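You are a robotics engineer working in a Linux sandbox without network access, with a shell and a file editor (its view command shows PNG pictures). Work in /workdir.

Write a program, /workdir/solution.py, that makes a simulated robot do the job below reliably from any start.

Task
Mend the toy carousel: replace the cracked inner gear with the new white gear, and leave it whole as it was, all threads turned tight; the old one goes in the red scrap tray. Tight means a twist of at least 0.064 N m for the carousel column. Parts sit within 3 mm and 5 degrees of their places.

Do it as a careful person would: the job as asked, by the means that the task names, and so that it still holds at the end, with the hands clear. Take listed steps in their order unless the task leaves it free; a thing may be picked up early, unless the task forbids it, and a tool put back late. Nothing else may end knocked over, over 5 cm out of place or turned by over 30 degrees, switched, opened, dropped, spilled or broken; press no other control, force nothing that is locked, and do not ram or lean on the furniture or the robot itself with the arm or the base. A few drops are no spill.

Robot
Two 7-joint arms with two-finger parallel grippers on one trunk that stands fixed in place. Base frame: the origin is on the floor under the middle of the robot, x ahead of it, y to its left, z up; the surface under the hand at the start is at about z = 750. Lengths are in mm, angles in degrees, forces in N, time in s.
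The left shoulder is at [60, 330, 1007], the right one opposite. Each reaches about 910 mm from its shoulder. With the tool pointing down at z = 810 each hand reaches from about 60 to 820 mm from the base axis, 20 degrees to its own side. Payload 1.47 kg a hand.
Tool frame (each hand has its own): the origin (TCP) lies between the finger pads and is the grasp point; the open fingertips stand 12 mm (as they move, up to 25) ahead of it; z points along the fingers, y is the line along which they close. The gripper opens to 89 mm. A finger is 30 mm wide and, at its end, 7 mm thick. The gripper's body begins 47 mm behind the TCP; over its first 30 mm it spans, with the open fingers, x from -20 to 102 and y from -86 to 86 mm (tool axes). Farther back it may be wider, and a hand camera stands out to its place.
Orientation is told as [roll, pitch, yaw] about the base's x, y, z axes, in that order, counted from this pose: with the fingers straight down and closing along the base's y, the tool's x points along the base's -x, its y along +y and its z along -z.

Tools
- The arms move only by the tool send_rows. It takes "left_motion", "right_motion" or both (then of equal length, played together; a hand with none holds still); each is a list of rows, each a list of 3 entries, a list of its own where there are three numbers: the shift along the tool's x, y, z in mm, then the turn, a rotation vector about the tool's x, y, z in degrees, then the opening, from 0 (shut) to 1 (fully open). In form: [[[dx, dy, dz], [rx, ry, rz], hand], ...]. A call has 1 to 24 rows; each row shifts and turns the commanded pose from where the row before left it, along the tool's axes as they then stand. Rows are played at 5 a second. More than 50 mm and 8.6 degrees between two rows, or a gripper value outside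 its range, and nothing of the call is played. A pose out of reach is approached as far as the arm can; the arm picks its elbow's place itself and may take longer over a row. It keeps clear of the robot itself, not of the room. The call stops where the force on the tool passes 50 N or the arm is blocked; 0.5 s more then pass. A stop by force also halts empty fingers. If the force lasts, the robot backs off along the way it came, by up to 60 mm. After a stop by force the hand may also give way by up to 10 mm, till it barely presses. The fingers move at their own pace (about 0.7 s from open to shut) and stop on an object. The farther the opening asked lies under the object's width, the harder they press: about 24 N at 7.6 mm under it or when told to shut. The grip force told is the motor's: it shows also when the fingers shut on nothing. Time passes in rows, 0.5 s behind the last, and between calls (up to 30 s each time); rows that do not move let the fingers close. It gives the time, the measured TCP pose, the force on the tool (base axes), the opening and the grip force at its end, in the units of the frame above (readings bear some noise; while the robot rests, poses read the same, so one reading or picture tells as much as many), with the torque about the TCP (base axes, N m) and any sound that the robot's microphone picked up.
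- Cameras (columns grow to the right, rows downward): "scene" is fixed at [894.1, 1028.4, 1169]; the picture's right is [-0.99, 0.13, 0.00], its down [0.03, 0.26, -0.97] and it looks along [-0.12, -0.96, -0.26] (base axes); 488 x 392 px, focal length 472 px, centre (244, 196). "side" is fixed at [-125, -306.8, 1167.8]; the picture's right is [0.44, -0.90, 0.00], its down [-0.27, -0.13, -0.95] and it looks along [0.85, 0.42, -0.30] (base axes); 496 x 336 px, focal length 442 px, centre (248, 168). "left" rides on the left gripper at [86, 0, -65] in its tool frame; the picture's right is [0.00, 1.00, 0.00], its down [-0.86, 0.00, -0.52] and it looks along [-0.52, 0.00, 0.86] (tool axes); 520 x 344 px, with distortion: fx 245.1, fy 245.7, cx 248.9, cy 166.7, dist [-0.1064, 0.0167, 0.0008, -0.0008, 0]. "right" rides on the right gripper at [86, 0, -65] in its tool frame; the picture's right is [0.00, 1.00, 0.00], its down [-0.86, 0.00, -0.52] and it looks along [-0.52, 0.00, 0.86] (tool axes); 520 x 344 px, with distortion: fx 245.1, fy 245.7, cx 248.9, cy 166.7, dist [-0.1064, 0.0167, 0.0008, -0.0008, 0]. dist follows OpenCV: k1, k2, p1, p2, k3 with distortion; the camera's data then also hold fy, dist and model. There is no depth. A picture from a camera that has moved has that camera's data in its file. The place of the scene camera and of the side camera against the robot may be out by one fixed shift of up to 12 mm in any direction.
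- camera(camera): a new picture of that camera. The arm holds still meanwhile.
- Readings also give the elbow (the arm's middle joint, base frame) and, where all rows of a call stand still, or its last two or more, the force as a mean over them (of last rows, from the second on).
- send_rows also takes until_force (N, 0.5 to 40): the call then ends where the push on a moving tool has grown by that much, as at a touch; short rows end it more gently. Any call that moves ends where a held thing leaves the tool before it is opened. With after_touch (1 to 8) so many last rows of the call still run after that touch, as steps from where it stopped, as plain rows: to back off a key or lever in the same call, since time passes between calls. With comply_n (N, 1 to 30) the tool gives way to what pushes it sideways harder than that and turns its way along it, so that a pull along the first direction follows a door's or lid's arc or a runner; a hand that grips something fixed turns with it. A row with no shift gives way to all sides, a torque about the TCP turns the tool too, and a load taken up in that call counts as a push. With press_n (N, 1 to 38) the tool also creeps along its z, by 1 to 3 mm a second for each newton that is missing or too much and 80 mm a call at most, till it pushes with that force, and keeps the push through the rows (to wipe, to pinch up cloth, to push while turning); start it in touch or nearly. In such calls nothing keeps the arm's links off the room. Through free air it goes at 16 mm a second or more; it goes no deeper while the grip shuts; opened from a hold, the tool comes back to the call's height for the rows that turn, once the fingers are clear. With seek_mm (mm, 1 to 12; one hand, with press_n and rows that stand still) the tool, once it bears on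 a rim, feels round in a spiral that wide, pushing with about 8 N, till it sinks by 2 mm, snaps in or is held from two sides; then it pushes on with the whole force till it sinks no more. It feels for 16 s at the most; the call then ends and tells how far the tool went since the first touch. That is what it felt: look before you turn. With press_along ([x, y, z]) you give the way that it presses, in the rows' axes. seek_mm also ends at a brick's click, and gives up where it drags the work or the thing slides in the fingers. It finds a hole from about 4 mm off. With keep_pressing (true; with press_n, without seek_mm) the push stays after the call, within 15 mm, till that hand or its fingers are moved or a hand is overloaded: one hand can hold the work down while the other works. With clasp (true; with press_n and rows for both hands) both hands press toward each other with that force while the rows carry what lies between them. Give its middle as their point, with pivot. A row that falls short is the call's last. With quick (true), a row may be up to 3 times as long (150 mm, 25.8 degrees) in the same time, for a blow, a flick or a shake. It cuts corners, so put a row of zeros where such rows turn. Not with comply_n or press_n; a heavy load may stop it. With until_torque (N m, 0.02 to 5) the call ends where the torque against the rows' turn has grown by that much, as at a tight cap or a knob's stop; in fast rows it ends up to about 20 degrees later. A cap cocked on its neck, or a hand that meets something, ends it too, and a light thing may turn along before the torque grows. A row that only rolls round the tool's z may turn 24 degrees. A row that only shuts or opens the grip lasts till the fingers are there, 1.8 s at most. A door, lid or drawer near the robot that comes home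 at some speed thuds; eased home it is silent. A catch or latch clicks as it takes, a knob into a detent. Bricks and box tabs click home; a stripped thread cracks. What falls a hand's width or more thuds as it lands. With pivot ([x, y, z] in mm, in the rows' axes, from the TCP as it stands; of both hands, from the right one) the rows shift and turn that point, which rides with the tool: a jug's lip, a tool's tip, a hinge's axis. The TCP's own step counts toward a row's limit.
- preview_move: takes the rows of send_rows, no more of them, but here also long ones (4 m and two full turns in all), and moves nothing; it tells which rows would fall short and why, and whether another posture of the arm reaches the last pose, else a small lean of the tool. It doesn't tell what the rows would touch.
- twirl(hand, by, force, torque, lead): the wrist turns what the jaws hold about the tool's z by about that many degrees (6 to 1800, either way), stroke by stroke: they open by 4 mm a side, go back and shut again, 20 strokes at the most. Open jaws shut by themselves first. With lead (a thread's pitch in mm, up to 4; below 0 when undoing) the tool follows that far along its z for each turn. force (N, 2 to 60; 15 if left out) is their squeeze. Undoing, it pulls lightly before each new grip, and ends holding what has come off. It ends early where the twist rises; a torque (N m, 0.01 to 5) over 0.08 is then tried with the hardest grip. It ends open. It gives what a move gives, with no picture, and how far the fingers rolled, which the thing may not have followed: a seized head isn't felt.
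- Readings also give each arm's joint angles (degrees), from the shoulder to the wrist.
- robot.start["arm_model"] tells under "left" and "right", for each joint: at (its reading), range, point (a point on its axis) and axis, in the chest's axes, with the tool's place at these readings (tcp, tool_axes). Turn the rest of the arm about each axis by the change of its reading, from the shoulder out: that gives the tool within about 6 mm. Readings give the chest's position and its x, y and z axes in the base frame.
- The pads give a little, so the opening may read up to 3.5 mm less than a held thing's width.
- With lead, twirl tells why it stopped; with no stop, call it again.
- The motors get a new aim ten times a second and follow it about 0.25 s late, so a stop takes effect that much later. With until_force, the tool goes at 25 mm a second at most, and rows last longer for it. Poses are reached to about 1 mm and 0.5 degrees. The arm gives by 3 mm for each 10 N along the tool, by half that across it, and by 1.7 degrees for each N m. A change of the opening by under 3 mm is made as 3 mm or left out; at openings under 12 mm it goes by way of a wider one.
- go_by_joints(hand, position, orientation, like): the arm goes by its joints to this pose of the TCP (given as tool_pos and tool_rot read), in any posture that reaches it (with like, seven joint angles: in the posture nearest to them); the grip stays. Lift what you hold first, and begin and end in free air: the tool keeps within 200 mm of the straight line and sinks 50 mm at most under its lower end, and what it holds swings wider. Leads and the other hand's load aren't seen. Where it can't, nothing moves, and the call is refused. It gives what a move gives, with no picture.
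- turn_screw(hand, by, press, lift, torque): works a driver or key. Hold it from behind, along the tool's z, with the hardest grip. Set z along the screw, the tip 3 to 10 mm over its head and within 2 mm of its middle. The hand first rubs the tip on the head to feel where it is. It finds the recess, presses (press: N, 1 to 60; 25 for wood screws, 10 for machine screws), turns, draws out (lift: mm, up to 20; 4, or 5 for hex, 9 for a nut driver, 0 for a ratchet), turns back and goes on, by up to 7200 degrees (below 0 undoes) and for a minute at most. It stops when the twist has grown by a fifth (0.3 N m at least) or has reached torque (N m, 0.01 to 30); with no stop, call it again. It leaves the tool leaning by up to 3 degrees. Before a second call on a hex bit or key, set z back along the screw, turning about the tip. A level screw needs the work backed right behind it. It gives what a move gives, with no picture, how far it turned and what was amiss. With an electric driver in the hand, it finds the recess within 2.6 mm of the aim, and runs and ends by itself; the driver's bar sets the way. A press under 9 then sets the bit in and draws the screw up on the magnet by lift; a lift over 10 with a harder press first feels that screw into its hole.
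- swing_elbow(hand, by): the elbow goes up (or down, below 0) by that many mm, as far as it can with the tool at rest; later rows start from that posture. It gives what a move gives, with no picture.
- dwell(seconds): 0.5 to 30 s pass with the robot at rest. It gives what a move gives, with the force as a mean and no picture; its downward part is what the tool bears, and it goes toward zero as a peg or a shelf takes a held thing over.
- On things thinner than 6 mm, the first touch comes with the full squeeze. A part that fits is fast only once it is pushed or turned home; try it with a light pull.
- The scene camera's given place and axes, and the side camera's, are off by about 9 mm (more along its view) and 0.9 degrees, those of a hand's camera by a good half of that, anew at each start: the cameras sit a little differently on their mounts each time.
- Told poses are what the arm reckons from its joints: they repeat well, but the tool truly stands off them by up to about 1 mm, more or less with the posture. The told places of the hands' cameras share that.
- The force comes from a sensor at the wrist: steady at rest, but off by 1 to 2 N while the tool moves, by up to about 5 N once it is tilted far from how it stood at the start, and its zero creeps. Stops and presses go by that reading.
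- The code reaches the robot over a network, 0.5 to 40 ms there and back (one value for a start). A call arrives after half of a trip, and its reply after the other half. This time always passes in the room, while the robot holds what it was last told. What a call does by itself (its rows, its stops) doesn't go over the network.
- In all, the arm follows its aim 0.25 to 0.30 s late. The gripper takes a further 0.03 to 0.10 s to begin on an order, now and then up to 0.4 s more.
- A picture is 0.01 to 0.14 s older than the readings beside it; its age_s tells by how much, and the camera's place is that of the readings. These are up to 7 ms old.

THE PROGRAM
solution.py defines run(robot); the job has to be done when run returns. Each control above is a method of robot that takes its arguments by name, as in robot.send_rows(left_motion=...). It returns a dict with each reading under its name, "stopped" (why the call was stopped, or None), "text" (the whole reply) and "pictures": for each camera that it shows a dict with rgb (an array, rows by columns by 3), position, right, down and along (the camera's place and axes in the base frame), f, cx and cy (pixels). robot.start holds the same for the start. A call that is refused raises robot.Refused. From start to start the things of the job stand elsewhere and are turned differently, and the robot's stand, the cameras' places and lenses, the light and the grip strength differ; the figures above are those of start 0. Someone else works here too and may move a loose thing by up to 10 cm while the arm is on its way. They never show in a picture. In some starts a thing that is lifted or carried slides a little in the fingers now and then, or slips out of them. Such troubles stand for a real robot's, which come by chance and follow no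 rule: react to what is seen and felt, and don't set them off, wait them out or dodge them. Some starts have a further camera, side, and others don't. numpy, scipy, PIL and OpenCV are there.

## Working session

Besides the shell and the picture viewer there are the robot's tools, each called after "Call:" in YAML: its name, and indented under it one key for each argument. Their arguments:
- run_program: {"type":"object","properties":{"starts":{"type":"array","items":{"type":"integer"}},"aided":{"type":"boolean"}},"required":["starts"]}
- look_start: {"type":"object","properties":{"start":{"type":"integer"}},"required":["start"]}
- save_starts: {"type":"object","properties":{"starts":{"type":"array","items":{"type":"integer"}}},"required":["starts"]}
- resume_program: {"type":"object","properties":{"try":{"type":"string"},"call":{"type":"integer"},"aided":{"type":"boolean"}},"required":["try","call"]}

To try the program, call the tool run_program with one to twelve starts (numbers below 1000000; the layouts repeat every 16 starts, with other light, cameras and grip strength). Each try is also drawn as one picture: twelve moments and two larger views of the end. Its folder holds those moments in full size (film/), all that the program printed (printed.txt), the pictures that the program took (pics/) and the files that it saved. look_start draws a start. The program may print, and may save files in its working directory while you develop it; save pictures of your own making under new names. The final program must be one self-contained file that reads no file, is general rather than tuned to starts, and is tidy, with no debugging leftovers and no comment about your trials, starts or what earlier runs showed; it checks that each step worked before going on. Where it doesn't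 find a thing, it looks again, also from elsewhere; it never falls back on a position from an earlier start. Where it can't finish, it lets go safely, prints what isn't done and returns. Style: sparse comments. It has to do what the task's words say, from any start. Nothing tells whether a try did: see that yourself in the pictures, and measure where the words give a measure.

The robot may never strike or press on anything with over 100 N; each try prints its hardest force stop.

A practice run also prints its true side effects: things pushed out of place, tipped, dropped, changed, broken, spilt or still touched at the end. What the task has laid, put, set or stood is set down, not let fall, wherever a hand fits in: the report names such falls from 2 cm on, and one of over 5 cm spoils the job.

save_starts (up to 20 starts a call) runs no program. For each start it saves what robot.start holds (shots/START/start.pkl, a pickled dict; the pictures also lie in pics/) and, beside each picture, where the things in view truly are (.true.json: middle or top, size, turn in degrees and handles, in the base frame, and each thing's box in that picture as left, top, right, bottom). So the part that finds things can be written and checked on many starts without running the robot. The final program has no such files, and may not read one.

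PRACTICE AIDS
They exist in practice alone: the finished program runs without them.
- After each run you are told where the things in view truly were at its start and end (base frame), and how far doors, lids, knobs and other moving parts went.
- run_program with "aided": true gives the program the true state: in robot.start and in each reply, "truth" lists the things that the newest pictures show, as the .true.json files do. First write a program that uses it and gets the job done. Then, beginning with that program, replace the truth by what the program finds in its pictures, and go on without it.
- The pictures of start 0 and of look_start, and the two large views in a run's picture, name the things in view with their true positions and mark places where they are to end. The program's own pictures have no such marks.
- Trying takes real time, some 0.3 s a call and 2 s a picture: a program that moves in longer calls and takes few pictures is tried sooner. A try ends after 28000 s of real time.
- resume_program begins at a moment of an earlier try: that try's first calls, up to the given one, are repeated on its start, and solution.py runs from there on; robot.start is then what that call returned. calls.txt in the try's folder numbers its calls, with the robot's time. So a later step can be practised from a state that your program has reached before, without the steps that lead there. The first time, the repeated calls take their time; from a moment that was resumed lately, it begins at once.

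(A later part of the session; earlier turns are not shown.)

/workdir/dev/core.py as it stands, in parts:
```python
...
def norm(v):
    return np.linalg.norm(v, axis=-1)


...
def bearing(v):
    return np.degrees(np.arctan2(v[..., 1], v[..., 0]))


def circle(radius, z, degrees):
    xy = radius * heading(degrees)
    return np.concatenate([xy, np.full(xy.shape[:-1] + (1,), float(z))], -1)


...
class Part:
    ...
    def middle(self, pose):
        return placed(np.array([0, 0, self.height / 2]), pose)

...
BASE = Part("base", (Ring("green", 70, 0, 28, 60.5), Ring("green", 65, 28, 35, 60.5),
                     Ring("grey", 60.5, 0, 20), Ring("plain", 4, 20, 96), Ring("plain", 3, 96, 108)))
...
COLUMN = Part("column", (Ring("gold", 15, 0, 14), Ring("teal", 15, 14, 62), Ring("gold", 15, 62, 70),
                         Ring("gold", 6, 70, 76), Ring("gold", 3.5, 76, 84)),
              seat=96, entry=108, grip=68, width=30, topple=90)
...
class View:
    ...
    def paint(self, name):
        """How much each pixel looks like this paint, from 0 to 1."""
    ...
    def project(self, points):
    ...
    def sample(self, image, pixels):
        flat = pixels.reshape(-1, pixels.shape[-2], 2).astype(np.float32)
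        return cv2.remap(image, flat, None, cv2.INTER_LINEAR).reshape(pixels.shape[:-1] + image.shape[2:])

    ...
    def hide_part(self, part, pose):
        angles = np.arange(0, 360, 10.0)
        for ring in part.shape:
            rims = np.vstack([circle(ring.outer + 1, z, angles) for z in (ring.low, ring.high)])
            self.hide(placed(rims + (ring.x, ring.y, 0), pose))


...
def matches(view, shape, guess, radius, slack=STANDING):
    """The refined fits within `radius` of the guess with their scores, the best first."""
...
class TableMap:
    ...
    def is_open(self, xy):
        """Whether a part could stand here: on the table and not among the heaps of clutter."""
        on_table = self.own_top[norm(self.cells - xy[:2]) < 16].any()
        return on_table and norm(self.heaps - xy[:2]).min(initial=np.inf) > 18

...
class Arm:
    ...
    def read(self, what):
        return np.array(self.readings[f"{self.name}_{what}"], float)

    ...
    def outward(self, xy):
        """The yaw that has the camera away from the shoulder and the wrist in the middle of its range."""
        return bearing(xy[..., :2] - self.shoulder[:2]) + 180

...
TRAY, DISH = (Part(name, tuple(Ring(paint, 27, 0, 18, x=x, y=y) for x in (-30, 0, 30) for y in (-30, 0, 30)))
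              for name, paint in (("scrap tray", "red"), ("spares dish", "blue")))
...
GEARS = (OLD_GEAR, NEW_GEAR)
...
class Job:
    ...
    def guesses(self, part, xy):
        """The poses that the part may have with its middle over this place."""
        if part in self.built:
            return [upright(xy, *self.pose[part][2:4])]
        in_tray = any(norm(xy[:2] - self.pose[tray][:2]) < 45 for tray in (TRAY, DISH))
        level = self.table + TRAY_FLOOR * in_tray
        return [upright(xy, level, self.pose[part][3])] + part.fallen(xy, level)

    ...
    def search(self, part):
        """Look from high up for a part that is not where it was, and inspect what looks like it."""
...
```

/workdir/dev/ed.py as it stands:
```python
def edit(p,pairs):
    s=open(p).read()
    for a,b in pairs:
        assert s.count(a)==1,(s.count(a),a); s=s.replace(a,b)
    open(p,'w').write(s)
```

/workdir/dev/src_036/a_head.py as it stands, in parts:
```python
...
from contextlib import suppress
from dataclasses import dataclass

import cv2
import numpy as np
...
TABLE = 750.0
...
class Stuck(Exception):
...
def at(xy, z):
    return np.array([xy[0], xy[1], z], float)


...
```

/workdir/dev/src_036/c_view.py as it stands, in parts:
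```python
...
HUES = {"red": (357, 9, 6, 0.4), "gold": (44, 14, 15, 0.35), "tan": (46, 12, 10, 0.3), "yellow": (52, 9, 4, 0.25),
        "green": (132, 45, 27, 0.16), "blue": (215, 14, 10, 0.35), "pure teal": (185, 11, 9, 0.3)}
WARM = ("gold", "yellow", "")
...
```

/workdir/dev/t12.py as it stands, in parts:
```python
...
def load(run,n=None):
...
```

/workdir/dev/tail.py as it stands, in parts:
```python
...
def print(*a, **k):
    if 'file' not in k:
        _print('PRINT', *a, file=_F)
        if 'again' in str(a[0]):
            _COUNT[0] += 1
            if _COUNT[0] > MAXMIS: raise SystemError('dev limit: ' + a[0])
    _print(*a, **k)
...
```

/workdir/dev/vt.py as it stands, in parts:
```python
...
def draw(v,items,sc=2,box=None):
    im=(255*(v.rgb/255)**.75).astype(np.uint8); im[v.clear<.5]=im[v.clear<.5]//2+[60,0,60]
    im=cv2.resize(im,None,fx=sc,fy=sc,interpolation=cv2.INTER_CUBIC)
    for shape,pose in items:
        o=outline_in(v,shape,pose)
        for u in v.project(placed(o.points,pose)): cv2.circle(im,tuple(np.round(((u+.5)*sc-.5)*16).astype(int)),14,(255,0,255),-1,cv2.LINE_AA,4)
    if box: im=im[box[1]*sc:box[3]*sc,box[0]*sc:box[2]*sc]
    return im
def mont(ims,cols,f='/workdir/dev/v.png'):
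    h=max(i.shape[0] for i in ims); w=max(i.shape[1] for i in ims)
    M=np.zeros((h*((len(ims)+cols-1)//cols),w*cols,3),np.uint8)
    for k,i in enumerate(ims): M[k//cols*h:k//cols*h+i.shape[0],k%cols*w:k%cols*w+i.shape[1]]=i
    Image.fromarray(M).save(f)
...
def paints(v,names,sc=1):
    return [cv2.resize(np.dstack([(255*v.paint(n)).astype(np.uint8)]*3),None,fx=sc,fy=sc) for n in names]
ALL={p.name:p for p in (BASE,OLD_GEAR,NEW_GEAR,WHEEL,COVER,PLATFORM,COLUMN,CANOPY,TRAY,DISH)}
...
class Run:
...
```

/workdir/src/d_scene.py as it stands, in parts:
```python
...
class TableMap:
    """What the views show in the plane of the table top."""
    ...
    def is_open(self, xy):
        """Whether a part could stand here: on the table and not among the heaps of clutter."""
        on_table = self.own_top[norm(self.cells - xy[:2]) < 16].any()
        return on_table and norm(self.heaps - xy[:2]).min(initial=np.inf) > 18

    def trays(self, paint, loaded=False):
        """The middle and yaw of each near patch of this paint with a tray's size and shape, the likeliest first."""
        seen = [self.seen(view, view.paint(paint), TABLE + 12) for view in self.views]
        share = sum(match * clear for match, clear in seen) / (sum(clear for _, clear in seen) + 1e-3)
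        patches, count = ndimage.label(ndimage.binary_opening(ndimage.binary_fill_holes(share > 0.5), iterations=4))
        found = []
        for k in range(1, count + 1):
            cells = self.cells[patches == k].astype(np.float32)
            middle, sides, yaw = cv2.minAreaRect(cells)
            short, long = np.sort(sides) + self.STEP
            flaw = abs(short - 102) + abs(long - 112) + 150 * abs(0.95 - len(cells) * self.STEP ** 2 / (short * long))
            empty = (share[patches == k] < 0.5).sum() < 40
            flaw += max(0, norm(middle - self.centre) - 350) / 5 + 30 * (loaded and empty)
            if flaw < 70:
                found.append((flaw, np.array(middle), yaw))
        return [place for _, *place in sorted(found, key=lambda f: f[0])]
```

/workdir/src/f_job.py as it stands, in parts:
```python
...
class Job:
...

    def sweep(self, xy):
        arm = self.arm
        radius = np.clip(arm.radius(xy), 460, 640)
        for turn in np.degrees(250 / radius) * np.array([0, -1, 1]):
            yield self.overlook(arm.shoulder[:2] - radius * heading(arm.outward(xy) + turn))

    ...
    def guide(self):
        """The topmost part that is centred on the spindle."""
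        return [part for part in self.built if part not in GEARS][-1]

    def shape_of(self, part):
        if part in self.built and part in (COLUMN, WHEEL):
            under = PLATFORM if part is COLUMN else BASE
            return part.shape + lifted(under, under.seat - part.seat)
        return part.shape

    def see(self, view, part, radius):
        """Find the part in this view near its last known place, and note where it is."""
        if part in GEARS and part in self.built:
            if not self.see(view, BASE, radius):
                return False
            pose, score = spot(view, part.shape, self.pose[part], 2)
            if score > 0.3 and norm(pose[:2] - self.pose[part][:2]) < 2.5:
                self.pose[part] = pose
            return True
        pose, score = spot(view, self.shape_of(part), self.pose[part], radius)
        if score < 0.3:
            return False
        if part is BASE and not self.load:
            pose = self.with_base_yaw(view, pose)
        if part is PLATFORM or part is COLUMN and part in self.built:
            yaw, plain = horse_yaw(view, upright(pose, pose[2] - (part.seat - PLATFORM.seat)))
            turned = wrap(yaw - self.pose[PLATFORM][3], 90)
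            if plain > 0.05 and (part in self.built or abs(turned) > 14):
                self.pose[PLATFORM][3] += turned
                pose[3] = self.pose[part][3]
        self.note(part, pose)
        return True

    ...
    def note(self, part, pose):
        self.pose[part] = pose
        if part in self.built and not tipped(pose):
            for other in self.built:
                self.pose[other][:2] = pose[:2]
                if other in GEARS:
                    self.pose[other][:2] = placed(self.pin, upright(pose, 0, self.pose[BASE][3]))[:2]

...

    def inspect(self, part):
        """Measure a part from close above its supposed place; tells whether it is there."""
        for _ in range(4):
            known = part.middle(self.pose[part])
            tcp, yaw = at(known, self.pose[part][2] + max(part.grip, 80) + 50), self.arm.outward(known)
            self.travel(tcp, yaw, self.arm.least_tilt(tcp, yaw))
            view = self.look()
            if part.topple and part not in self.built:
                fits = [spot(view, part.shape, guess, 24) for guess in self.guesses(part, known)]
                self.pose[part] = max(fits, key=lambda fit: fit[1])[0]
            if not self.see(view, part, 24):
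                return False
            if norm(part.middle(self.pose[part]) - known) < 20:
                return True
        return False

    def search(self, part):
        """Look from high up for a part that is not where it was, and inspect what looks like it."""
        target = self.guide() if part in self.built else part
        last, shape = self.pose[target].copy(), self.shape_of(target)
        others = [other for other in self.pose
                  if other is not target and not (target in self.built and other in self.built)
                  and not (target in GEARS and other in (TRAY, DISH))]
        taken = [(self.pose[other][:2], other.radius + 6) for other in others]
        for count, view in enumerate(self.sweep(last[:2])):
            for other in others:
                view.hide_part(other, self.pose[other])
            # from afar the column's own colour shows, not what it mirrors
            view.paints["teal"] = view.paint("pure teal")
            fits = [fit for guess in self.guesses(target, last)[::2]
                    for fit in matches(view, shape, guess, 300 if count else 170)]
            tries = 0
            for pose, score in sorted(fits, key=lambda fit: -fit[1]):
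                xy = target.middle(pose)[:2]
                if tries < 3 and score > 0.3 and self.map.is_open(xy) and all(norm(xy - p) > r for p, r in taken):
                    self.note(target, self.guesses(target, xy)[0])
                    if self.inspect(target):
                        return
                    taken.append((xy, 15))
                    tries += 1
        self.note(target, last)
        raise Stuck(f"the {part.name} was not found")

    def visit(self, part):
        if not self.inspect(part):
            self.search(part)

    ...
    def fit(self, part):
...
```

Call:
run_program:
  starts: [129,130,131,132,133,134,135,136,137,138,139,140]
  aided: true

```text
start 129: the program ran to its end; ended at 377 s after 315 calls; force stops 0; side effects: none; picture: runs/042_start129/film.png
truly, at the start (base frame, mm): carousel base middle [479.0, 370.0, 804.0], turned -72.0 degrees; white gear middle [476.0, 582.0, 766.0], turned -85.0 degrees; carousel cover middle [479.0, 370.0, 799.0], turned -72.0 degrees; horse platform middle [479.0, 370.0, 855.0], turned -72.0 degrees; striped canopy middle [479.0, 370.0, 941.0], turned -72.0 degrees; carousel column middle [479.0, 370.0, 888.0], turned -72.0 degrees; scrap tray top [532.0, 147.0, 754.0], turned -79.0 degrees; blue spares dish middle [476.0, 582.0, 759.0], turned -85.0 degrees; artificial plant middle [683.0, 484.0, 781.0], turned -129.0 degrees; plush flower middle [692.0, 351.0, 768.0]
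truly, at the end (base frame, mm): carousel base middle [479.0, 371.0, 804.0], turned -72.0 degrees; white gear middle [476.0, 582.0, 766.0], turned -85.0 degrees; blue drive wheel middle [368.0, 490.0, 777.0], turned -50.0 degrees; carousel cover middle [384.0, 731.0, 771.0], turned -27.0 degrees; horse platform middle [384.0, 50.0, 781.0], turned -85.0 degrees; striped canopy middle [704.0, 187.0, 782.0], turned -90.0 degrees; carousel column middle [543.0, 708.0, 792.0], turned 31.0 degrees; cracked inner gear middle [533.0, 147.0, 766.0], turned -22.0 degrees; scrap tray top [532.0, 147.0, 754.0], turned -79.0 degrees; blue spares dish middle [476.0, 582.0, 759.0], turned -85.0 degrees
truly, parts that move: drive stick turns from 0 (shut) to 25 (open) degrees: -0 at the start, -0 to -0 on the way, -0 at the end; light button slides from 0 (shut) to 3 (open) mm: -0 at the start, -0 to -0 on the way, -0 at the end; rear wheels turns from 0 (shut) to 360 (open) degrees: 0 at the start, 0 to 0 on the way, 0 at the end; front wheels turns from 0 (shut) to 360 (open) degrees: 0 at the start, 0 to 0 on the way, 0 at the end
Stopped: data taken.
Not done: fit the white gear; fit the drive wheel; fit the cover; fit the platform; fit the column; fit the canopy

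start 130: the program ran to its end; ended at 361 s after 318 calls; force stops 0; side effects: none; picture: runs/042_start130/film.png
truly, at the start (base frame, mm): carousel base middle [656.0, 107.0, 804.0], turned -131.0 degrees; white gear middle [874.0, 251.0, 766.0], turned -107.0 degrees; carousel cover middle [656.0, 107.0, 799.0], turned -131.0 degrees; horse platform middle [656.0, 107.0, 855.0], turned -131.0 degrees; striped canopy middle [656.0, 107.0, 941.0], turned -131.0 degrees; carousel column middle [656.0, 107.0, 888.0], turned -131.0 degrees; scrap tray top [608.0, -82.0, 754.0], turned -143.0 degrees; red scrap tray middle [608.0, -82.0, 759.0], turned -143.0 degrees
truly, at the end (base frame, mm): carousel base middle [655.0, 107.0, 804.0], turned -131.0 degrees; white gear middle [874.0, 251.0, 766.0], turned -107.0 degrees; blue drive wheel middle [497.0, 74.0, 777.0], turned -161.0 degrees; carousel cover middle [384.0, -70.0, 771.0], turned -158.0 degrees; horse platform middle [721.0, 266.0, 781.0], turned -143.0 degrees; striped canopy middle [824.0, 403.0, 782.0], turned -105.0 degrees; carousel column middle [496.0, -37.0, 792.0], turned -78.0 degrees; cracked inner gear middle [607.0, -81.0, 766.0], turned 144.0 degrees; scrap tray top [608.0, -82.0, 754.0], turned -143.0 degrees
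truly, parts that move: drive stick turns from 0 (shut) to 25 (open) degrees: -0 at the start, -0 to -0 on the way, -0 at the end; rear wheels turns from 0 (shut) to 360 (open) degrees: 0 at the start, 0 to 0 on the way, 0 at the end; front wheels turns from 0 (shut) to 360 (open) degrees: 0 at the start, 0 to 0 on the way, 0 at the end
Stopped: data taken.
Not done: fit the white gear; fit the drive wheel; fit the cover; fit the platform; fit the column; fit the canopy

start 131: the program ran to its end; ended at 385 s after 320 calls; force stops 0; side effects: none; picture: runs/042_start131/film.png
truly, at the start (base frame, mm): carousel base middle [665.0, 94.0, 804.0], turned -154.0 degrees; white gear middle [824.0, 240.0, 766.0], turned -150.0 degrees; carousel cover middle [665.0, 94.0, 799.0], turned -154.0 degrees; horse platform middle [665.0, 94.0, 855.0], turned -154.0 degrees; striped canopy middle [665.0, 94.0, 941.0], turned -154.0 degrees; carousel column middle [665.0, 94.0, 888.0], turned -154.0 degrees; scrap tray top [500.0, -36.0, 754.0], turned -141.0 degrees; red scrap tray middle [500.0, -36.0, 759.0], turned -141.0 degrees
truly, at the end (base frame, mm): carousel base middle [665.0, 94.0, 804.0], turned -154.0 degrees; white gear middle [824.0, 240.0, 766.0], turned -150.0 degrees; blue drive wheel middle [465.0, -218.0, 777.0], turned -166.0 degrees; carousel cover middle [674.0, 255.0, 771.0], turned -120.0 degrees; horse platform middle [369.0, -114.0, 781.0], turned 165.0 degrees; striped canopy middle [657.0, -107.0, 782.0], turned -170.0 degrees; carousel column middle [498.0, 87.0, 792.0], turned -111.0 degrees; cracked inner gear middle [499.0, -35.0, 766.0], turned 140.0 degrees; scrap tray top [500.0, -36.0, 754.0],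 turned -141.0 degrees
truly, parts that move: drive stick turns from 0 (shut) to 25 (open) degrees: -0 at the start, -0 to -0 on the way, -0 at the end; rear wheels turns from 0 (shut) to 360 (open) degrees: 0 at the start, 0 to 0 on the way, 0 at the end; front wheels turns from 0 (shut) to 360 (open) degrees: 0 at the start, 0 to 0 on the way, 0 at the end
Stopped: data taken.
Not done: fit the white gear; fit the drive wheel; fit the cover; fit the platform; fit the column; fit the canopy

start 132: the program ran to its end; ended at 455 s after 358 calls; force stops 0; side effects: none; picture: runs/042_start132/film.png
truly, at the start (base frame, mm): carousel base middle [642.0, -142.0, 804.0], turned -139.0 degrees; white gear middle [819.0, 165.0, 766.0], turned -159.0 degrees; carousel cover middle [642.0, -142.0, 799.0], turned -139.0 degrees; horse platform middle [642.0, -142.0, 855.0], turned -139.0 degrees; striped canopy middle [642.0, -142.0, 941.0], turned -139.0 degrees; carousel column middle [642.0, -142.0, 888.0], turned -139.0 degrees; scrap tray top [485.0, -232.0, 754.0], turned -125.0 degrees; red scrap tray middle [485.0, -232.0, 759.0], turned -125.0 degrees
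truly, at the end (base frame, mm): carousel base middle [643.0, -141.0, 804.0], turned -140.0 degrees; white gear middle [819.0, 165.0, 766.0], turned -159.0 degrees; blue drive wheel middle [395.0, -126.0, 777.0], turned -152.0 degrees; carousel cover middle [499.0, -21.0, 771.0], turned -11.0 degrees; horse platform middle [668.0, -333.0, 781.0], turned -133.0 degrees; striped canopy middle [674.0, 59.0, 782.0], turned -125.0 degrees; carousel column middle [549.0, -421.0, 792.0], turned -78.0 degrees; cracked inner gear middle [484.0, -232.0, 766.0], turned -167.0 degrees; scrap tray top [485.0, -232.0, 754.0], turned -125.0 degrees
truly, parts that move: rear wheels turns from 0 (shut) to 360 (open) degrees: 0 at the start, 0 to 0 on the way, 0 at the end; drive stick turns from 0 (shut) to 25 (open) degrees: -0 at the start, -0 to -0 on the way, -0 at the end; front wheels turns from 0 (shut) to 360 (open) degrees: 0 at the start, 0 to 0 on the way, 0 at the end; light button slides from 0 (shut) to 3 (open) mm: -0 at the start, -0 to -0 on the way, -0 at the end; pink box lid turns from 0 (shut) to 115 (open) degrees: -0 at the start, -0 to -0 on the way, -0 at the end
the cover slipped out of the fingers; trying again
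Stopped: data taken.
Not done: fit the white gear; fit the drive wheel; fit the cover; fit the platform; fit the column; fit the canopy

start 133: the program ran to its end; ended at 385 s after 308 calls; force stops 0; side effects: none; picture: runs/042_start133/film.png
truly, at the start (base frame, mm): carousel base middle [647.0, 126.0, 804.0], turned -132.0 degrees; white gear middle [759.0, 356.0, 766.0], turned -75.0 degrees; carousel cover middle [647.0, 126.0, 799.0], turned -132.0 degrees; horse platform middle [647.0, 126.0, 855.0], turned -132.0 degrees; striped canopy middle [647.0, 126.0, 941.0], turned -132.0 degrees; carousel column middle [647.0, 126.0, 888.0], turned -132.0 degrees; scrap tray top [697.0, -118.0, 754.0], turned -51.0 degrees
truly, at the end (base frame, mm): carousel base middle [647.0, 126.0, 804.0], turned -132.0 degrees; white gear middle [759.0, 356.0, 766.0], turned -75.0 degrees; blue drive wheel middle [607.0, -26.0, 777.0], turned 169.0 degrees; carousel cover middle [608.0, 614.0, 771.0], turned -106.0 degrees; horse platform middle [616.0, 438.0, 781.0], turned -128.0 degrees; striped canopy middle [807.0, 158.0, 782.0], turned -126.0 degrees; carousel column middle [655.0, 301.0, 792.0], turned -45.0 degrees; cracked inner gear middle [693.0, -115.0, 766.0], turned 145.0 degrees; scrap tray top [697.0, -118.0, 754.0], turned -51.0 degrees
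truly, parts that move: front wheels turns from 0 (shut) to 360 (open) degrees: 0 at the start, 0 to 0 on the way, 0 at the end; rear wheels turns from 0 (shut) to 360 (open) degrees: 0 at the start, 0 to 0 on the way, 0 at the end
Stopped: data taken.
Not done: fit the white gear; fit the drive wheel; fit the cover; fit the platform; fit the column; fit the canopy

start 134: the program ran to its end; ended at 419 s after 341 calls; force stops 0; side effects: none; picture: runs/042_start134/film.png
truly, at the start (base frame, mm): carousel base middle [631.0, -63.0, 804.0], turned -92.0 degrees; white gear middle [821.0, 85.0, 766.0], turned -148.0 degrees; carousel cover middle [631.0, -63.0, 799.0], turned -92.0 degrees; horse platform middle [631.0, -63.0, 855.0], turned -92.0 degrees; striped canopy middle [631.0, -63.0, 941.0], turned -92.0 degrees; carousel column middle [631.0, -63.0, 888.0], turned -92.0 degrees; scrap tray top [568.0, -263.0, 754.0], turned -139.0 degrees; red scrap tray middle [568.0, -263.0, 759.0], turned -139.0 degrees
truly, at the end (base frame, mm): carousel base middle [631.0, -63.0, 804.0], turned -92.0 degrees; white gear middle [821.0, 85.0, 766.0], turned -148.0 degrees; blue drive wheel middle [456.0, -111.0, 777.0], turned -130.0 degrees; carousel cover middle [592.0, -463.0, 771.0], turned -156.0 degrees; horse platform middle [727.0, -367.0, 781.0], turned -139.0 degrees; striped canopy middle [383.0, -239.0, 782.0], turned -57.0 degrees; carousel column middle [694.0, -239.0, 792.0], turned -45.0 degrees; cracked inner gear middle [568.0, -263.0, 766.0], turned -166.0 degrees; scrap tray top [568.0, -263.0, 754.0], turned -139.0 degrees
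truly, parts that move: drive stick turns from 0 (shut) to 25 (open) degrees: -0 at the start, -0 to -0 on the way, -0 at the end; rear wheels turns from 0 (shut) to 360 (open) degrees: 0 at the start, 0 to 0 on the way, 0 at the end; front wheels turns from 0 (shut) to 360 (open) degrees: 0 at the start, 0 to 0 on the way, 0 at the end; pink box lid turns from 0 (shut) to 115 (open) degrees: -0 at the start, -0 to -0 on the way, -0 at the end
Stopped: data taken.
Not done: fit the white gear; fit the drive wheel; fit the cover; fit the platform; fit the column; fit the canopy

start 135: the program ran to its end; ended at 364 s after 317 calls; force stops 0; side effects: none; picture: runs/042_start135/film.png
truly, at the start (base frame, mm): carousel base middle [676.0, 140.0, 804.0], turned -107.0 degrees; white gear middle [773.0, 334.0, 766.0], turned -83.0 degrees; carousel cover middle [676.0, 140.0, 799.0], turned -107.0 degrees; horse platform middle [676.0, 140.0, 855.0], turned -107.0 degrees; striped canopy middle [676.0, 140.0, 941.0], turned -107.0 degrees; carousel column middle [676.0, 140.0, 888.0], turned -107.0 degrees; scrap tray top [683.0, -107.0, 754.0], turned -93.0 degrees; red scrap tray middle [683.0, -107.0, 759.0], turned -93.0 degrees
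truly, at the end (base frame, mm): carousel base middle [677.0, 138.0, 804.0], turned -103.0 degrees; white gear middle [773.0, 334.0, 766.0], turned -83.0 degrees; blue drive wheel middle [590.0, 19.0, 777.0], turned -116.0 degrees; carousel cover middle [604.0, 284.0, 771.0], turned -110.0 degrees; horse platform middle [629.0, 446.0, 781.0], turned -35.0 degrees; striped canopy middle [603.0, 621.0, 782.0], turned -61.0 degrees; carousel column middle [685.0, 3.0, 792.0], turned -90.0 degrees; cracked inner gear middle [680.0, -103.0, 766.0], turned -35.0 degrees; scrap tray top [683.0, -108.0, 754.0], turned -93.0 degrees
truly, parts that move: front wheels turns from 0 (shut) to 360 (open) degrees: 0 at the start, 0 to 0 on the way, 0 at the end; rear wheels turns from 0 (shut) to 360 (open) degrees: 0 at the start, 0 to 0 on the way, 0 at the end
Stopped: data taken.
Not done: fit the white gear; fit the drive wheel; fit the cover; fit the platform; fit the column; fit the canopy

start 136: the program ran to its end; ended at 372 s after 329 calls; force stops 0; side effects: none; picture: runs/042_start136/film.png
truly, at the start (base frame, mm): carousel base middle [679.0, 58.0, 804.0], turned 164.0 degrees; white gear middle [921.0, 201.0, 766.0], turned -135.0 degrees; carousel cover middle [679.0, 58.0, 799.0], turned 164.0 degrees; horse platform middle [679.0, 58.0, 855.0], turned 164.0 degrees; striped canopy middle [679.0, 58.0, 941.0], turned 164.0 degrees; carousel column middle [679.0, 58.0, 888.0], turned 164.0 degrees; scrap tray top [541.0, -152.0, 754.0], turned -108.0 degrees; red scrap tray middle [541.0, -152.0, 759.0], turned -108.0 degrees
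truly, at the end (base frame, mm): carousel base middle [679.0, 58.0, 804.0], turned 164.0 degrees; white gear middle [921.0, 201.0, 766.0], turned -135.0 degrees; blue drive wheel middle [664.0, 195.0, 777.0], turned 153.0 degrees; carousel cover middle [519.0, 2.0, 771.0], turned 152.0 degrees; horse platform middle [392.0, -127.0, 781.0], turned 177.0 degrees; striped canopy middle [806.0, 298.0, 782.0], turned -174.0 degrees; carousel column middle [631.0, -71.0, 792.0], turned 134.0 degrees; cracked inner gear middle [539.0, -151.0, 766.0], turned 134.0 degrees; scrap tray top [541.0, -152.0, 754.0], turned -108.0 degrees
truly, parts that move: drive stick turns from 0 (shut) to 25 (open) degrees: -0 at the start, -0 to -0 on the way, -0 at the end; rear wheels turns from 0 (shut) to 360 (open) degrees: 0 at the start, 0 to 0 on the way, 0 at the end; front wheels turns from 0 (shut) to 360 (open) degrees: 0 at the start, 0 to 0 on the way, 0 at the end
Stopped: data taken.
Not done: fit the white gear; fit the drive wheel; fit the cover; fit the platform; fit the column; fit the canopy

start 137: the program ran to its end; ended at 382 s after 316 calls; force stops 0; side effects: none; picture: runs/042_start137/film.png
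truly, at the start (base frame, mm): carousel base middle [649.0, 51.0, 804.0], turned -128.0 degrees; white gear middle [797.0, 170.0, 766.0], turned -107.0 degrees; carousel cover middle [649.0, 51.0, 799.0], turned -128.0 degrees; horse platform middle [649.0, 51.0, 855.0], turned -128.0 degrees; striped canopy middle [649.0, 51.0, 941.0], turned -128.0 degrees; carousel column middle [649.0, 51.0, 888.0], turned -128.0 degrees; scrap tray top [426.0, -102.0, 754.0], turned -166.0 degrees; red scrap tray middle [426.0, -102.0, 759.0], turned -166.0 degrees
truly, at the end (base frame, mm): carousel base middle [650.0, 49.0, 804.0], turned -127.0 degrees; white gear middle [797.0, 170.0, 766.0], turned -107.0 degrees; blue drive wheel middle [465.0, 35.0, 777.0], turned 178.0 degrees; carousel cover middle [601.0, -125.0, 771.0], turned -161.0 degrees; horse platform middle [657.0, 227.0, 781.0], turned -145.0 degrees; striped canopy middle [802.0, 346.0, 782.0], turned -101.0 degrees; carousel column middle [425.0, -228.0, 792.0], turned -86.0 degrees; cracked inner gear middle [426.0, -101.0, 766.0], turned 130.0 degrees; scrap tray top [426.0, -102.0, 754.0], turned -166.0 degrees
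truly, parts that move: drive stick turns from 0 (shut) to 25 (open) degrees: -0 at the start, -0 to -0 on the way, -0 at the end; rear wheels turns from 0 (shut) to 360 (open) degrees: 0 at the start, 0 to 0 on the way, 0 at the end; front wheels turns from 0 (shut) to 360 (open) degrees: 0 at the start, 0 to 0 on the way, 0 at the end
Stopped: data taken.
Not done: fit the white gear; fit the drive wheel; fit the cover; fit the platform; fit the column; fit the canopy

start 138: the program ran to its end; ended at 424 s after 345 calls; force stops 0; side effects: none; picture: runs/042_start138/film.png
truly, at the start (base frame, mm): carousel base middle [674.0, -14.0, 804.0], turned -121.0 degrees; white gear middle [862.0, 73.0, 766.0], turned -125.0 degrees; carousel cover middle [674.0, -14.0, 799.0], turned -121.0 degrees; horse platform middle [674.0, -14.0, 855.0], turned -121.0 degrees; striped canopy middle [674.0, -14.0, 941.0], turned -121.0 degrees; carousel column middle [674.0, -14.0, 888.0], turned -121.0 degrees; scrap tray top [595.0, -237.0, 754.0], turned -145.0 degrees; red scrap tray middle [595.0, -237.0, 759.0], turned -145.0 degrees
truly, at the end (base frame, mm): carousel base middle [674.0, -16.0, 804.0], turned -122.0 degrees; white gear middle [862.0, 73.0, 766.0], turned -125.0 degrees; carousel cover middle [450.0, -302.0, 771.0], turned -125.0 degrees; horse platform middle [499.0, -102.0, 781.0], turned -107.0 degrees; striped canopy middle [705.0, -367.0, 782.0], turned -151.0 degrees; carousel column middle [706.0, -199.0, 792.0], turned -64.0 degrees; cracked inner gear middle [595.0, -237.0, 766.0], turned -171.0 degrees; scrap tray top [595.0, -237.0, 754.0], turned -145.0 degrees
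truly, parts that move: drive stick turns from 0 (shut) to 25 (open) degrees: -0 at the start, -0 to -0 on the way, -0 at the end; rear wheels turns from 0 (shut) to 360 (open) degrees: 0 at the start, 0 to 0 on the way, 0 at the end; front wheels turns from 0 (shut) to 360 (open) degrees: 0 at the start, 0 to 0 on the way, 0 at the end
Stopped: data taken.
Not done: fit the white gear; fit the drive wheel; fit the cover; fit the platform; fit the column; fit the canopy

start 139: the program ran to its end; ended at 363 s after 302 calls; force stops 0; side effects: none; picture: runs/042_start139/film.png
truly, at the start (base frame, mm): carousel base middle [574.0, 15.0, 804.0], turned 179.0 degrees; white gear middle [833.0, 119.0, 766.0], turned -132.0 degrees; carousel cover middle [574.0, 15.0, 799.0], turned 179.0 degrees; horse platform middle [574.0, 15.0, 855.0], turned 179.0 degrees; striped canopy middle [574.0, 15.0, 941.0], turned 179.0 degrees; carousel column middle [574.0, 15.0, 888.0], turned 179.0 degrees; scrap tray top [473.0, -240.0, 754.0], turned -131.0 degrees; red scrap tray middle [473.0, -240.0, 759.0], turned -131.0 degrees
truly, at the end (base frame, mm): carousel base middle [574.0, 15.0, 804.0], turned 179.0 degrees; white gear middle [833.0, 119.0, 766.0], turned -132.0 degrees; blue drive wheel middle [766.0, 279.0, 777.0], turned 162.0 degrees; carousel cover middle [679.0, 166.0, 771.0], turned -144.0 degrees; horse platform middle [318.0, -202.0, 781.0], turned 158.0 degrees; striped canopy middle [630.0, -169.0, 782.0], turned 170.0 degrees; carousel column middle [502.0, -121.0, 792.0], turned -104.0 degrees; cracked inner gear middle [473.0, -238.0, 766.0], turned 126.0 degrees; scrap tray top [473.0, -240.0, 754.0], turned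 -131.0 degrees
truly, parts that move: drive stick turns from 0 (shut) to 25 (open) degrees: -0 at the start, -0 to -0 on the way, -0 at the end; front wheels turns from 0 (shut) to 360 (open) degrees: 0 at the start, 0 to 0 on the way, 0 at the end; rear wheels turns from 0 (shut) to 360 (open) degrees: 0 at the start, 0 to 0 on the way, 0 at the end
Stopped: data taken.
Not done: fit the white gear; fit the drive wheel; fit the cover; fit the platform; fit the column; fit the canopy

start 140: the program ran to its end; ended at 382 s after 323 calls; force stops 0; side effects: none; picture: runs/042_start140/film.png
truly, at the start (base frame, mm): carousel base middle [302.0, 600.0, 804.0], turned -87.0 degrees; white gear middle [380.0, 822.0, 766.0], turned -70.0 degrees; carousel cover middle [302.0, 600.0, 799.0], turned -87.0 degrees; horse platform middle [302.0, 600.0, 855.0], turned -87.0 degrees; striped canopy middle [302.0, 600.0, 941.0], turned -87.0 degrees; scrap tray top [420.0, 342.0, 754.0], turned -110.0 degrees; red scrap tray middle [420.0, 342.0, 759.0], turned -110.0 degrees
truly, at the end (base frame, mm): carousel base middle [303.0, 599.0, 804.0], turned -87.0 degrees; white gear middle [380.0, 822.0, 766.0], turned -70.0 degrees; blue drive wheel middle [263.0, 752.0, 777.0], turned -48.0 degrees; carousel cover middle [470.0, 487.0, 771.0], turned -179.0 degrees; horse platform middle [270.0, 936.0, 781.0], turned -68.0 degrees; striped canopy middle [606.0, 375.0, 782.0], turned -130.0 degrees; carousel column middle [423.0, 695.0, 792.0], turned -12.0 degrees; cracked inner gear middle [419.0, 343.0, 766.0], turned -178.0 degrees; scrap tray top [420.0, 342.0, 754.0], turned -110.0 degrees; red scrap tray middle [420.0, 342.0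, 759.0], turned -110.0 degrees
truly, parts that move: drive stick turns from 0 (shut) to 25 (open) degrees: -0 at the start, -0 to -0 on the way, -0 at the end; front wheels turns from 0 (shut) to 360 (open) degrees: 0 at the start, 0 to 0 on the way, 0 at the end; blue pencil case lid turns from 0 (shut) to 115 (open) degrees: -0 at the start, -0 to -0 on the way, -0 at the end; rear wheels turns from 0 (shut) to 360 (open) degrees: 0 at the start, 0 to 0 on the way, 0 at the end; light button slides from 0 (shut) to 3 (open) mm: -0 at the start, -0 to -0 on the way, -0 at the end
Stopped: data taken.
Not done: fit the white gear; fit the drive wheel; fit the cover; fit the platform; fit the column; fit the canopy
```

```bash
cd /workdir; cat > dev/t53.py <<'E'
from t12 import *
def sweeps(run):
    R=Run(run); out=[]
    txt=open(f'/workdir/runs/{run}/log.txt').read()
    n0=int(re.search(r'=== sweeps at call (\d+)',txt)[1]); j=load(run,n0)
    for m in re.finditer(r'SWEEP (.*) \| (\S+) (\S+) \| (\d+)',txt):
        out.append((ALL[m[1]],np.array([float(m[2]),float(m[3])]),[n for n in R.R if n>int(m[4])][:3]))
    return R,j,out
if __name__=='__main__':
  only=sys.argv[1]
  for d in sys.argv[2:]:
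    run=d.split('/')[-1]; R,j,sw=sweeps(run)
    for target,last,ns in sw:
        if only!='all' and only not in target.name: continue
        true=j.pose[target][:2].copy(); shape=target.shape
        others=[o for o in j.pose if o is not target and not (target in GEARS and o in (TRAY,DISH))]
        taken=[(j.pose[o][:2],o.radius+6) for o in others]; res=[]
        for count,n in enumerate(ns):
            view=R.view(n)
            for o in others: view.hide_part(o,j.pose[o])
            view.paints['teal']=view.paint('pure teal')
            fits=[f for g in j.guesses(target,last)[::2] for f in matches(view,shape,g,300 if count else 170)]
            ts=0; false=[]
            for pose,score in sorted(fits,key=lambda f:-f[1]):
                xy=target.middle(pose)[:2]
                if j.map.is_open(xy) and all(norm(xy-p)>r for p,r in taken):
                    if norm(xy-true)<22: ts=max(ts,score)
                    elif all(norm(xy-q)>15 for q,_ in false): false.append((xy,score))
            res.append(f'{ts:.2f} ({sum(s>max(ts,0.3) for _,s in false)} {max([s for _,s in false],default=0):.2f})')
        print(run[-3:],f'{target.name:12}',*res,sep='  ',flush=True)
E
cd dev; (timeout 570 python t53.py all ../runs/042_start1{29,30,31,32,33,34} > /tmp/a.txt &  timeout 570 python t53.py all ../runs/042_start1{35,36,37,38,39,40} > /tmp/b.txt; wait); cat /tmp/a.txt /tmp/b.txt | sort -k2,2 -s
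```

```text
129  canopy        0.97 (0 -0.04)  0.97 (0 -0.02)  0.96 (0 0.01)
130  canopy        0.98 (0 0.06)  0.96 (0 0.08)  0.91 (0 0.05)
135  canopy        0.00 (0 0.00)  0.00 (0 0.00)  0.00 (0 0.00)
136  canopy        0.90 (0 0.00)  0.90 (0 0.06)  0.87 (0 0.04)
129  column        0.49 (0 0.44)  0.51 (0 0.31)  0.08 (3 0.45)
130  column        0.74 (0 0.32)  0.32 (2 0.37)  0.00 (3 0.45)
131  column        1.00 (0 0.38)  0.52 (0 0.44)  0.16 (1 0.34)
135  column        0.70 (0 0.43)  0.38 (2 0.48)  0.15 (6 0.58)
136  column        0.74 (0 0.63)  0.31 (5 0.65)  0.31 (4 0.59)
129  cover         0.45 (0 0.03)  0.73 (0 0.12)  0.87 (0 0.14)
130  cover         0.94 (0 0.00)  0.74 (0 0.00)  0.83 (0 0.00)
135  cover         0.68 (0 -0.10)  0.79 (0 -0.04)  0.85 (0 -0.07)
136  cover         0.71 (0 -0.01)  0.63 (0 -0.01)  0.81 (0 -0.01)
129  drive wheel   0.96 (0 0.09)  0.95 (0 0.06)  0.81 (0 0.25)
130  drive wheel   1.00 (0 0.01)  0.75 (0 0.04)  0.98 (0 0.09)
135  drive wheel   1.00 (0 0.06)  1.00 (0 0.00)  0.99 (0 0.00)
136  drive wheel   0.26 (0 0.13)  0.96 (0 0.18)  1.00 (0 0.12)
129  platform      0.82 (0 -0.08)  0.36 (0 0.10)  0.49 (0 0.09)
130  platform      0.48 (0 -0.03)  0.41 (0 -0.10)  0.89 (0 -0.12)
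135  platform      0.82 (0 0.00)  0.60 (0 0.00)  0.47 (0 0.00)
136  platform      0.81 (0 -0.05)  0.30 (0 0.26)  0.63 (0 0.18)
129  white gear    0.87 (0 0.18)  1.00 (0 0.06)  1.00 (0 -0.00)
130  white gear    1.00 (0 0.00)  0.97 (0 0.03)  1.00 (0 0.00)
135  white gear    0.98 (0 -0.02)  0.99 (0 0.00)  1.00 (0 0.00)
136  white gear    1.00 (0 -0.10)  0.95 (0 -0.07)  1.00 (0 -0.12)
```

```bash
cd /workdir; cat > dev/t54.py <<'E'
from t53 import *
ims=[]
for d in sorted(glob.glob('/workdir/runs/042_*')):
    run=d.split('/')[-1]; R,j,sw=sweeps(run); pose=j.pose[COLUMN]; out=[]; row=[]
    for _,_,ns in sw:
        for n in ns:
            v=R.view(n); u=v.project(COLUMN.middle(pose))
            if not v.sample(v.clear,u[None])[0]>0.9: continue
            away=v.eye[:2]-pose[:2]; slant=np.degrees(np.arctan2(norm(away),v.eye[2]-pose[2]-40))
            p=pose[:3]+circle(15,32,bearing(away)+np.array([-30,0,30])); px=v.project(p)
            if slant>18: out.append((np.median(v.sample(v.hue,px)),np.median(v.sample(v.saturation,px)),np.median(v.sample(v.value,px))))
            u=u.astype(int)
            if len(row)<8 and 25<u[0]<495 and 25<u[1]<319: row.append(draw(v,[],2,(u[0]-25,u[1]-25,u[0]+25,u[1]+25)))
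    out=np.array(out); print(run[-3:],len(out),'hue',np.percentile(out[:,0],[0,20,50,80,100]).round(),'sat',np.percentile(out[:,1],[0,20,50,80,100]),'val',np.percentile(out[:,2],[0,50,100]).round())
    ims+=row+[np.zeros((100,100,3),np.uint8)]*(8-len(row))
mont(ims,16)
E
cd dev; python t54.py
```

```text
129 12 hue [168. 172. 177. 181. 183.] sat [0.25 0.29 0.39 0.42 0.44] val [53. 71. 98.]
130 11 hue [ 86. 178. 184. 184. 185.] sat [0.17 0.36 0.43 0.44 0.46] val [39. 79. 88.]
131 5 hue [137. 147. 171. 182. 184.] sat [0.19 0.24 0.34 0.45 0.54] val [40. 44. 76.]
132 5 hue [164. 167. 185. 186. 186.] sat [0.25 0.29 0.42 0.49 0.52] val [45. 72. 80.]
133 12 hue [ 76. 134. 164. 166. 179.] sat [0.16 0.2  0.28 0.34 0.4 ] val [48. 59. 70.]
134 14 hue [ 59. 139. 178. 187. 188.] sat [0.15 0.21 0.35 0.47 0.5 ] val [ 58.  82. 108.]
135 12 hue [185. 187. 188. 190. 195.] sat [0.32 0.41 0.45 0.52 0.52] val [ 83.  98. 119.]
136 12 hue [109. 126. 176. 180. 181.] sat [0.17 0.25 0.39 0.48 0.49] val [44. 82. 90.]
137 13 hue [180. 183. 185. 187. 187.] sat [0.36 0.41 0.49 0.51 0.51] val [37. 82. 98.]
138 14 hue [ 94. 164. 179. 185. 187.] sat [0.09 0.19 0.3  0.41 0.5 ] val [ 61.  76. 106.]
139 14 hue [154. 171. 182. 184. 186.] sat [0.24 0.32 0.46 0.51 0.54] val [37. 84. 97.]
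140 9 hue [132. 153. 178. 185. 189.] sat [0.19 0.27 0.32 0.42 0.49] val [ 46.  97. 104.]
```

View /workdir/dev/v.png

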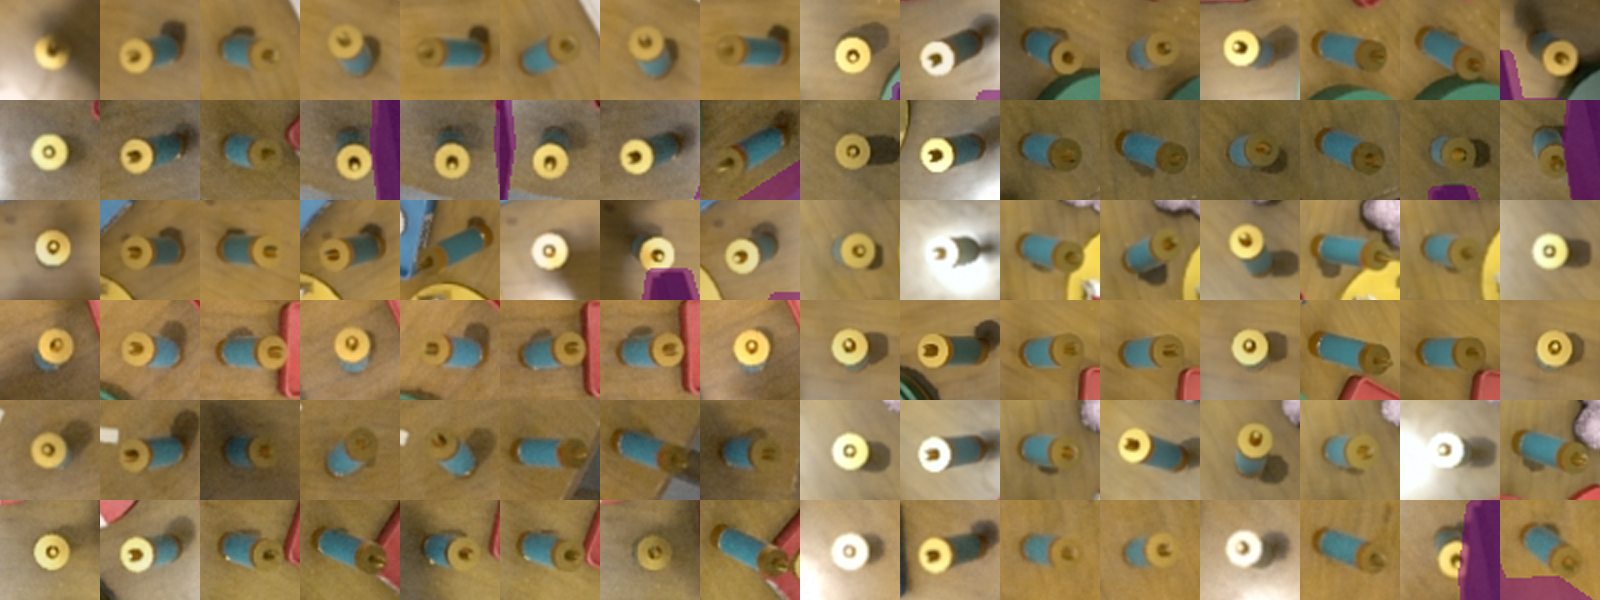

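```bash
cd /workdir; cp -r src dev/src_041; PYTHONPATH=dev python - <<'E'
from ed import edit
edit('src/a_head.py',[("from dataclasses import dataclass\n","from dataclasses import dataclass\nfrom itertools import chain, islice\n")])
edit('src/c_view.py',[('"pure teal": (185, 11, 9, 0.3)','"pure teal": (168, 28, 10, 0.24)')])
edit('src/d_scene.py',[('''        on_table = self.own_top[norm(self.cells - xy[:2]) < 16].any()
''','''        on_table = (self.own_top | (self.room > 20))[norm(self.cells - xy[:2]) < 16].any()
'''),
('''    def trays(self, paint, loaded=False):
        """The middle and yaw of each near patch of this paint with a tray's size and shape, the likeliest first."""
        seen = [self.seen(view, view.paint(paint), TABLE + 12) for view in self.views]
        share = sum(match * clear for match, clear in seen) / (sum(clear for _, clear in seen) + 1e-3)
        patches, count = ndimage.label(ndimage.binary_opening(ndimage.binary_fill_holes(share > 0.5), iterations=4))
        found = []
        for k in range(1, count + 1):
            cells = self.cells[patches == k].astype(np.float32)
            middle, sides, yaw = cv2.minAreaRect(cells)
''','''    def patches(self, paint, z, bluntness):
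        """The cells of each patch of this paint at this height, and how many of them are holes in it."""
        seen = [self.seen(view, view.paint(paint), z) for view in self.views]
        painted = sum(match * clear for match, clear in seen) > sum(clear for _, clear in seen) / 2
        labels, count = ndimage.label(ndimage.binary_opening(ndimage.binary_fill_holes(painted), iterations=bluntness))
        return [(self.cells[labels == k], (~painted[labels == k]).sum()) for k in range(1, count + 1)]

    def columns(self):
        """The middle of each teal patch of the column's size, the nearest first."""
        middles = [cells.mean(0) for cells, _ in self.patches("pure teal", TABLE + 28, 1) if 10 < len(cells) < 190]
        return sorted(middles, key=lambda xy: norm(xy - self.centre))

    def trays(self, paint, loaded=False):
        """The middle and yaw of each near patch of this paint with a tray's size and shape, the likeliest first."""
        found = []
        for cells, holes in self.patches(paint, TABLE + 12, 4):
            middle, sides, yaw = cv2.minAreaRect(np.float32(cells))
'''),
('''            empty = (share[patches == k] < 0.5).sum() < 40
''',''),('30 * (loaded and empty)','30 * (loaded and holes < 40)')])
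edit('src/f_job.py',[('''    def sweep(self, xy):
        arm = self.arm
        radius = np.clip(arm.radius(xy), 460, 640)
        for turn in np.degrees(250 / radius) * np.array([0, -1, 1]):
''','''    def sweep(self, xy, offsets=(0, -250, 250)):
        arm = self.arm
        radius = np.clip(arm.radius(xy), 460, 640)
        for turn in np.degrees(np.divide(offsets, radius)):
'''),
('def see(self, view, part, radius):','def see(self, view, part, radius, least=0.25):'),
('''        if score < 0.3:
            return False
        if part is BASE and''','''        if score < least:
            return False
        if part is BASE and'''),
('def inspect(self, part):','def inspect(self, part, turn=0):'),
('''            tcp, yaw = at(known, self.pose[part][2] + max(part.grip, 80) + 50), self.arm.outward(known)
''','''            tcp, yaw = at(known, self.pose[part][2] + max(part.grip, 80) + 50), self.arm.outward(known) + turn
'''),
('''            if not self.see(view, part, 24):
                return False
            if norm(part.middle''','''            if not self.see(view, part, 24, least=0.3):
                return False
            if norm(part.middle'''),
])
s=open('src/f_job.py').read()
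a=s.index('    def search(self, part):'); b=s.index('    def visit(self, part):')
s=s[:a]+'''    def sightings(self, view, part, last, others):
        """The places where a view from high up seems to show the part, the likeliest first."""
        for other in others:
            view.hide_part(other, self.pose[other])
        if part is COLUMN and part not in self.built:  # from afar its gold passes for wood
            return TableMap([view], last, 400).columns()
        fits = [fit for guess in self.guesses(part, last)[::2] for fit in matches(view, self.shape_of(part), guess, 250)]
        return [part.middle(pose)[:2] for pose, score in sorted(fits, key=lambda fit: -fit[1]) if score > 0.3]

    def search(self, part):
        """Look for a missing part: at its last place, then wherever a view from high up shows something like it."""
        target = self.guide() if part in self.built else part
        last = self.pose[target].copy()
        others = [other for other in self.pose
                  if other is not target and not (target in self.built and other in self.built)
                  and not (target in GEARS and other in (TRAY, DISH))]
        taken = [(self.pose[other][:2], other.radius + 6) for other in others]
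        views = self.sweep(last[:2], (0, -250, 250, -125, 125))
        for places in chain([[last[:2]]], (self.sightings(view, target, last[:2], others) for view in views)):
            fresh = (xy for xy in places if self.map.is_open(xy) and all(norm(xy - p) > r for p, r in taken))
            for xy in islice(fresh, 3):
                for turn in (0, 40):
                    self.note(target, self.guesses(target, xy)[0])
                    if self.inspect(target, turn):
                        return
                taken.append((xy, 15))
        self.note(target, last)
        raise Stuck(f"the {part.name} was not found")

'''+s[b:]
open('src/f_job.py','w').write(s)
E
awk 'length>120' src/*.py; python dev/mkdev.py -; cat > dev/t55.py <<'E'
from t53 import *
for d in sorted(glob.glob('/workdir/runs/042_*'))+['041_start115']:
    run=d.split('/')[-1]
    if '115' in run: R=Run(run); j=load(run,387); sw=[(COLUMN,j.pose[COLUMN][:2],[409,422,435])]
    else: R,j,sw=sweeps(run)
    true=j.pose[COLUMN][:2].copy()
    others=[o for o in j.pose if o is not COLUMN]; taken=[(j.pose[o][:2],o.radius+6) for o in others]; res=[]
    for target,last,ns in sw:
        for n in ns:
            view=R.view(n)
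            c=[xy for xy in j.sightings(view,COLUMN,sw[0][1],others) if j.map.is_open(xy) and all(norm(xy-p)>r for p,r in taken)]
            e=[norm(xy-true) for xy in c]; k=[i for i,x in enumerate(e) if x<26]
            res.append((f'{e[k[0]]:.0f}@{k[0]}' if k else '-')+f'/{len(c)}')
        res.append('|')
    print(run[-3:],*res,[p.name for p in j.pose if not j.map.is_open(j.pose[p])])
E
cd dev; python t55.py
```

```text
        fits = [fit for guess in self.guesses(part, last)[::2] for fit in matches(view, self.shape_of(part), guess, 250)]
129 -/0 9@0/1 7@0/1 | -/0 3@0/1 8@0/1 | -/0 5@0/1 7@0/1 | -/0 -/0 5@0/1 | -/0 -/0 2@0/1 | 1@0/1 -/0 7@0/1 | []
130 -/0 -/0 7@0/1 | -/0 -/0 2@0/1 | 3@0/1 -/0 4@0/1 | -/0 5@0/1 -/0 | 5@0/1 -/0 3@0/1 | 1@0/1 5@0/1 -/0 | []
131 -/0 6@0/1 8@0/1 | -/0 -/0 -/0 | 14@0/1 -/0 -/0 | -/0 -/0 -/0 | 8@0/1 2@0/1 -/0 | -/0 -/0 -/0 | []
132 -/0 8@0/1 7@0/1 | 3@0/1 -/0 -/0 | -/0 -/0 -/0 | 5@0/1 -/0 -/0 | -/0 -/0 -/0 | -/0 -/0 -/0 | []
133 -/0 9@0/1 6@0/1 | -/0 0@0/1 -/0 | -/0 -/0 6@0/1 | 5@0/1 -/0 1@0/1 | -/0 -/0 2@0/1 | -/0 7@0/1 -/0 | []
134 -/0 -/0 5@0/1 | 7@0/1 -/0 1@0/1 | 9@0/1 -/0 2@0/1 | -/0 2@0/1 -/0 | -/0 6@0/1 -/0 | 8@0/1 -/0 2@0/1 | []
135 -/0 8@0/1 4@0/1 | -/0 6@0/1 6@0/1 | 7@0/1 -/0 5@0/1 | 7@0/1 9@0/1 2@0/1 | 2@0/1 9@0/1 -/0 | -/0 2@0/1 -/0 | []
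136 -/0 -/0 8@0/1 | 8@0/1 -/0 1@0/1 | 6@0/1 -/0 2@0/1 | -/0 -/0 7@0/1 | -/0 3@0/1 -/0 | 4@0/1 -/0 3@0/1 | []
137 -/0 6@0/1 9@0/1 | 8@0/1 9@0/1 1@0/1 | 1@0/1 7@0/1 2@0/1 | -/0 -/0 3@0/1 | 1@0/1 7@0/1 6@0/1 | 5@0/1 1@0/1 -/0 | []
138 -/0 10@0/1 8@0/1 | 6@0/1 18@0/1 -/0 | 11@0/1 -/0 3@0/1 | 9@0/1 4@0/1 7@0/1 | 8@0/1 -/0 1@0/1 | -/0 5@0/1 -/0 | []
139 -/0 9@0/1 8@0/1 | 3@0/1 9@0/1 12@0/1 | 6@0/1 -/0 7@0/1 | 4@0/1 -/0 10@0/1 | 10@0/1 2@0/1 -/0 | -/0 9@0/1 6@0/1 | []
140 -/0 -/0 8@0/1 | 10@0/1 -/0 3@0/1 | -/0 -/0 5@0/1 | -/0 4@0/1 -/0 | 5@0/1 -/0 -/0 | 4@0/1 3@0/1 -/0 | []
115 -/0 3@0/1 7@0/1 | []
```

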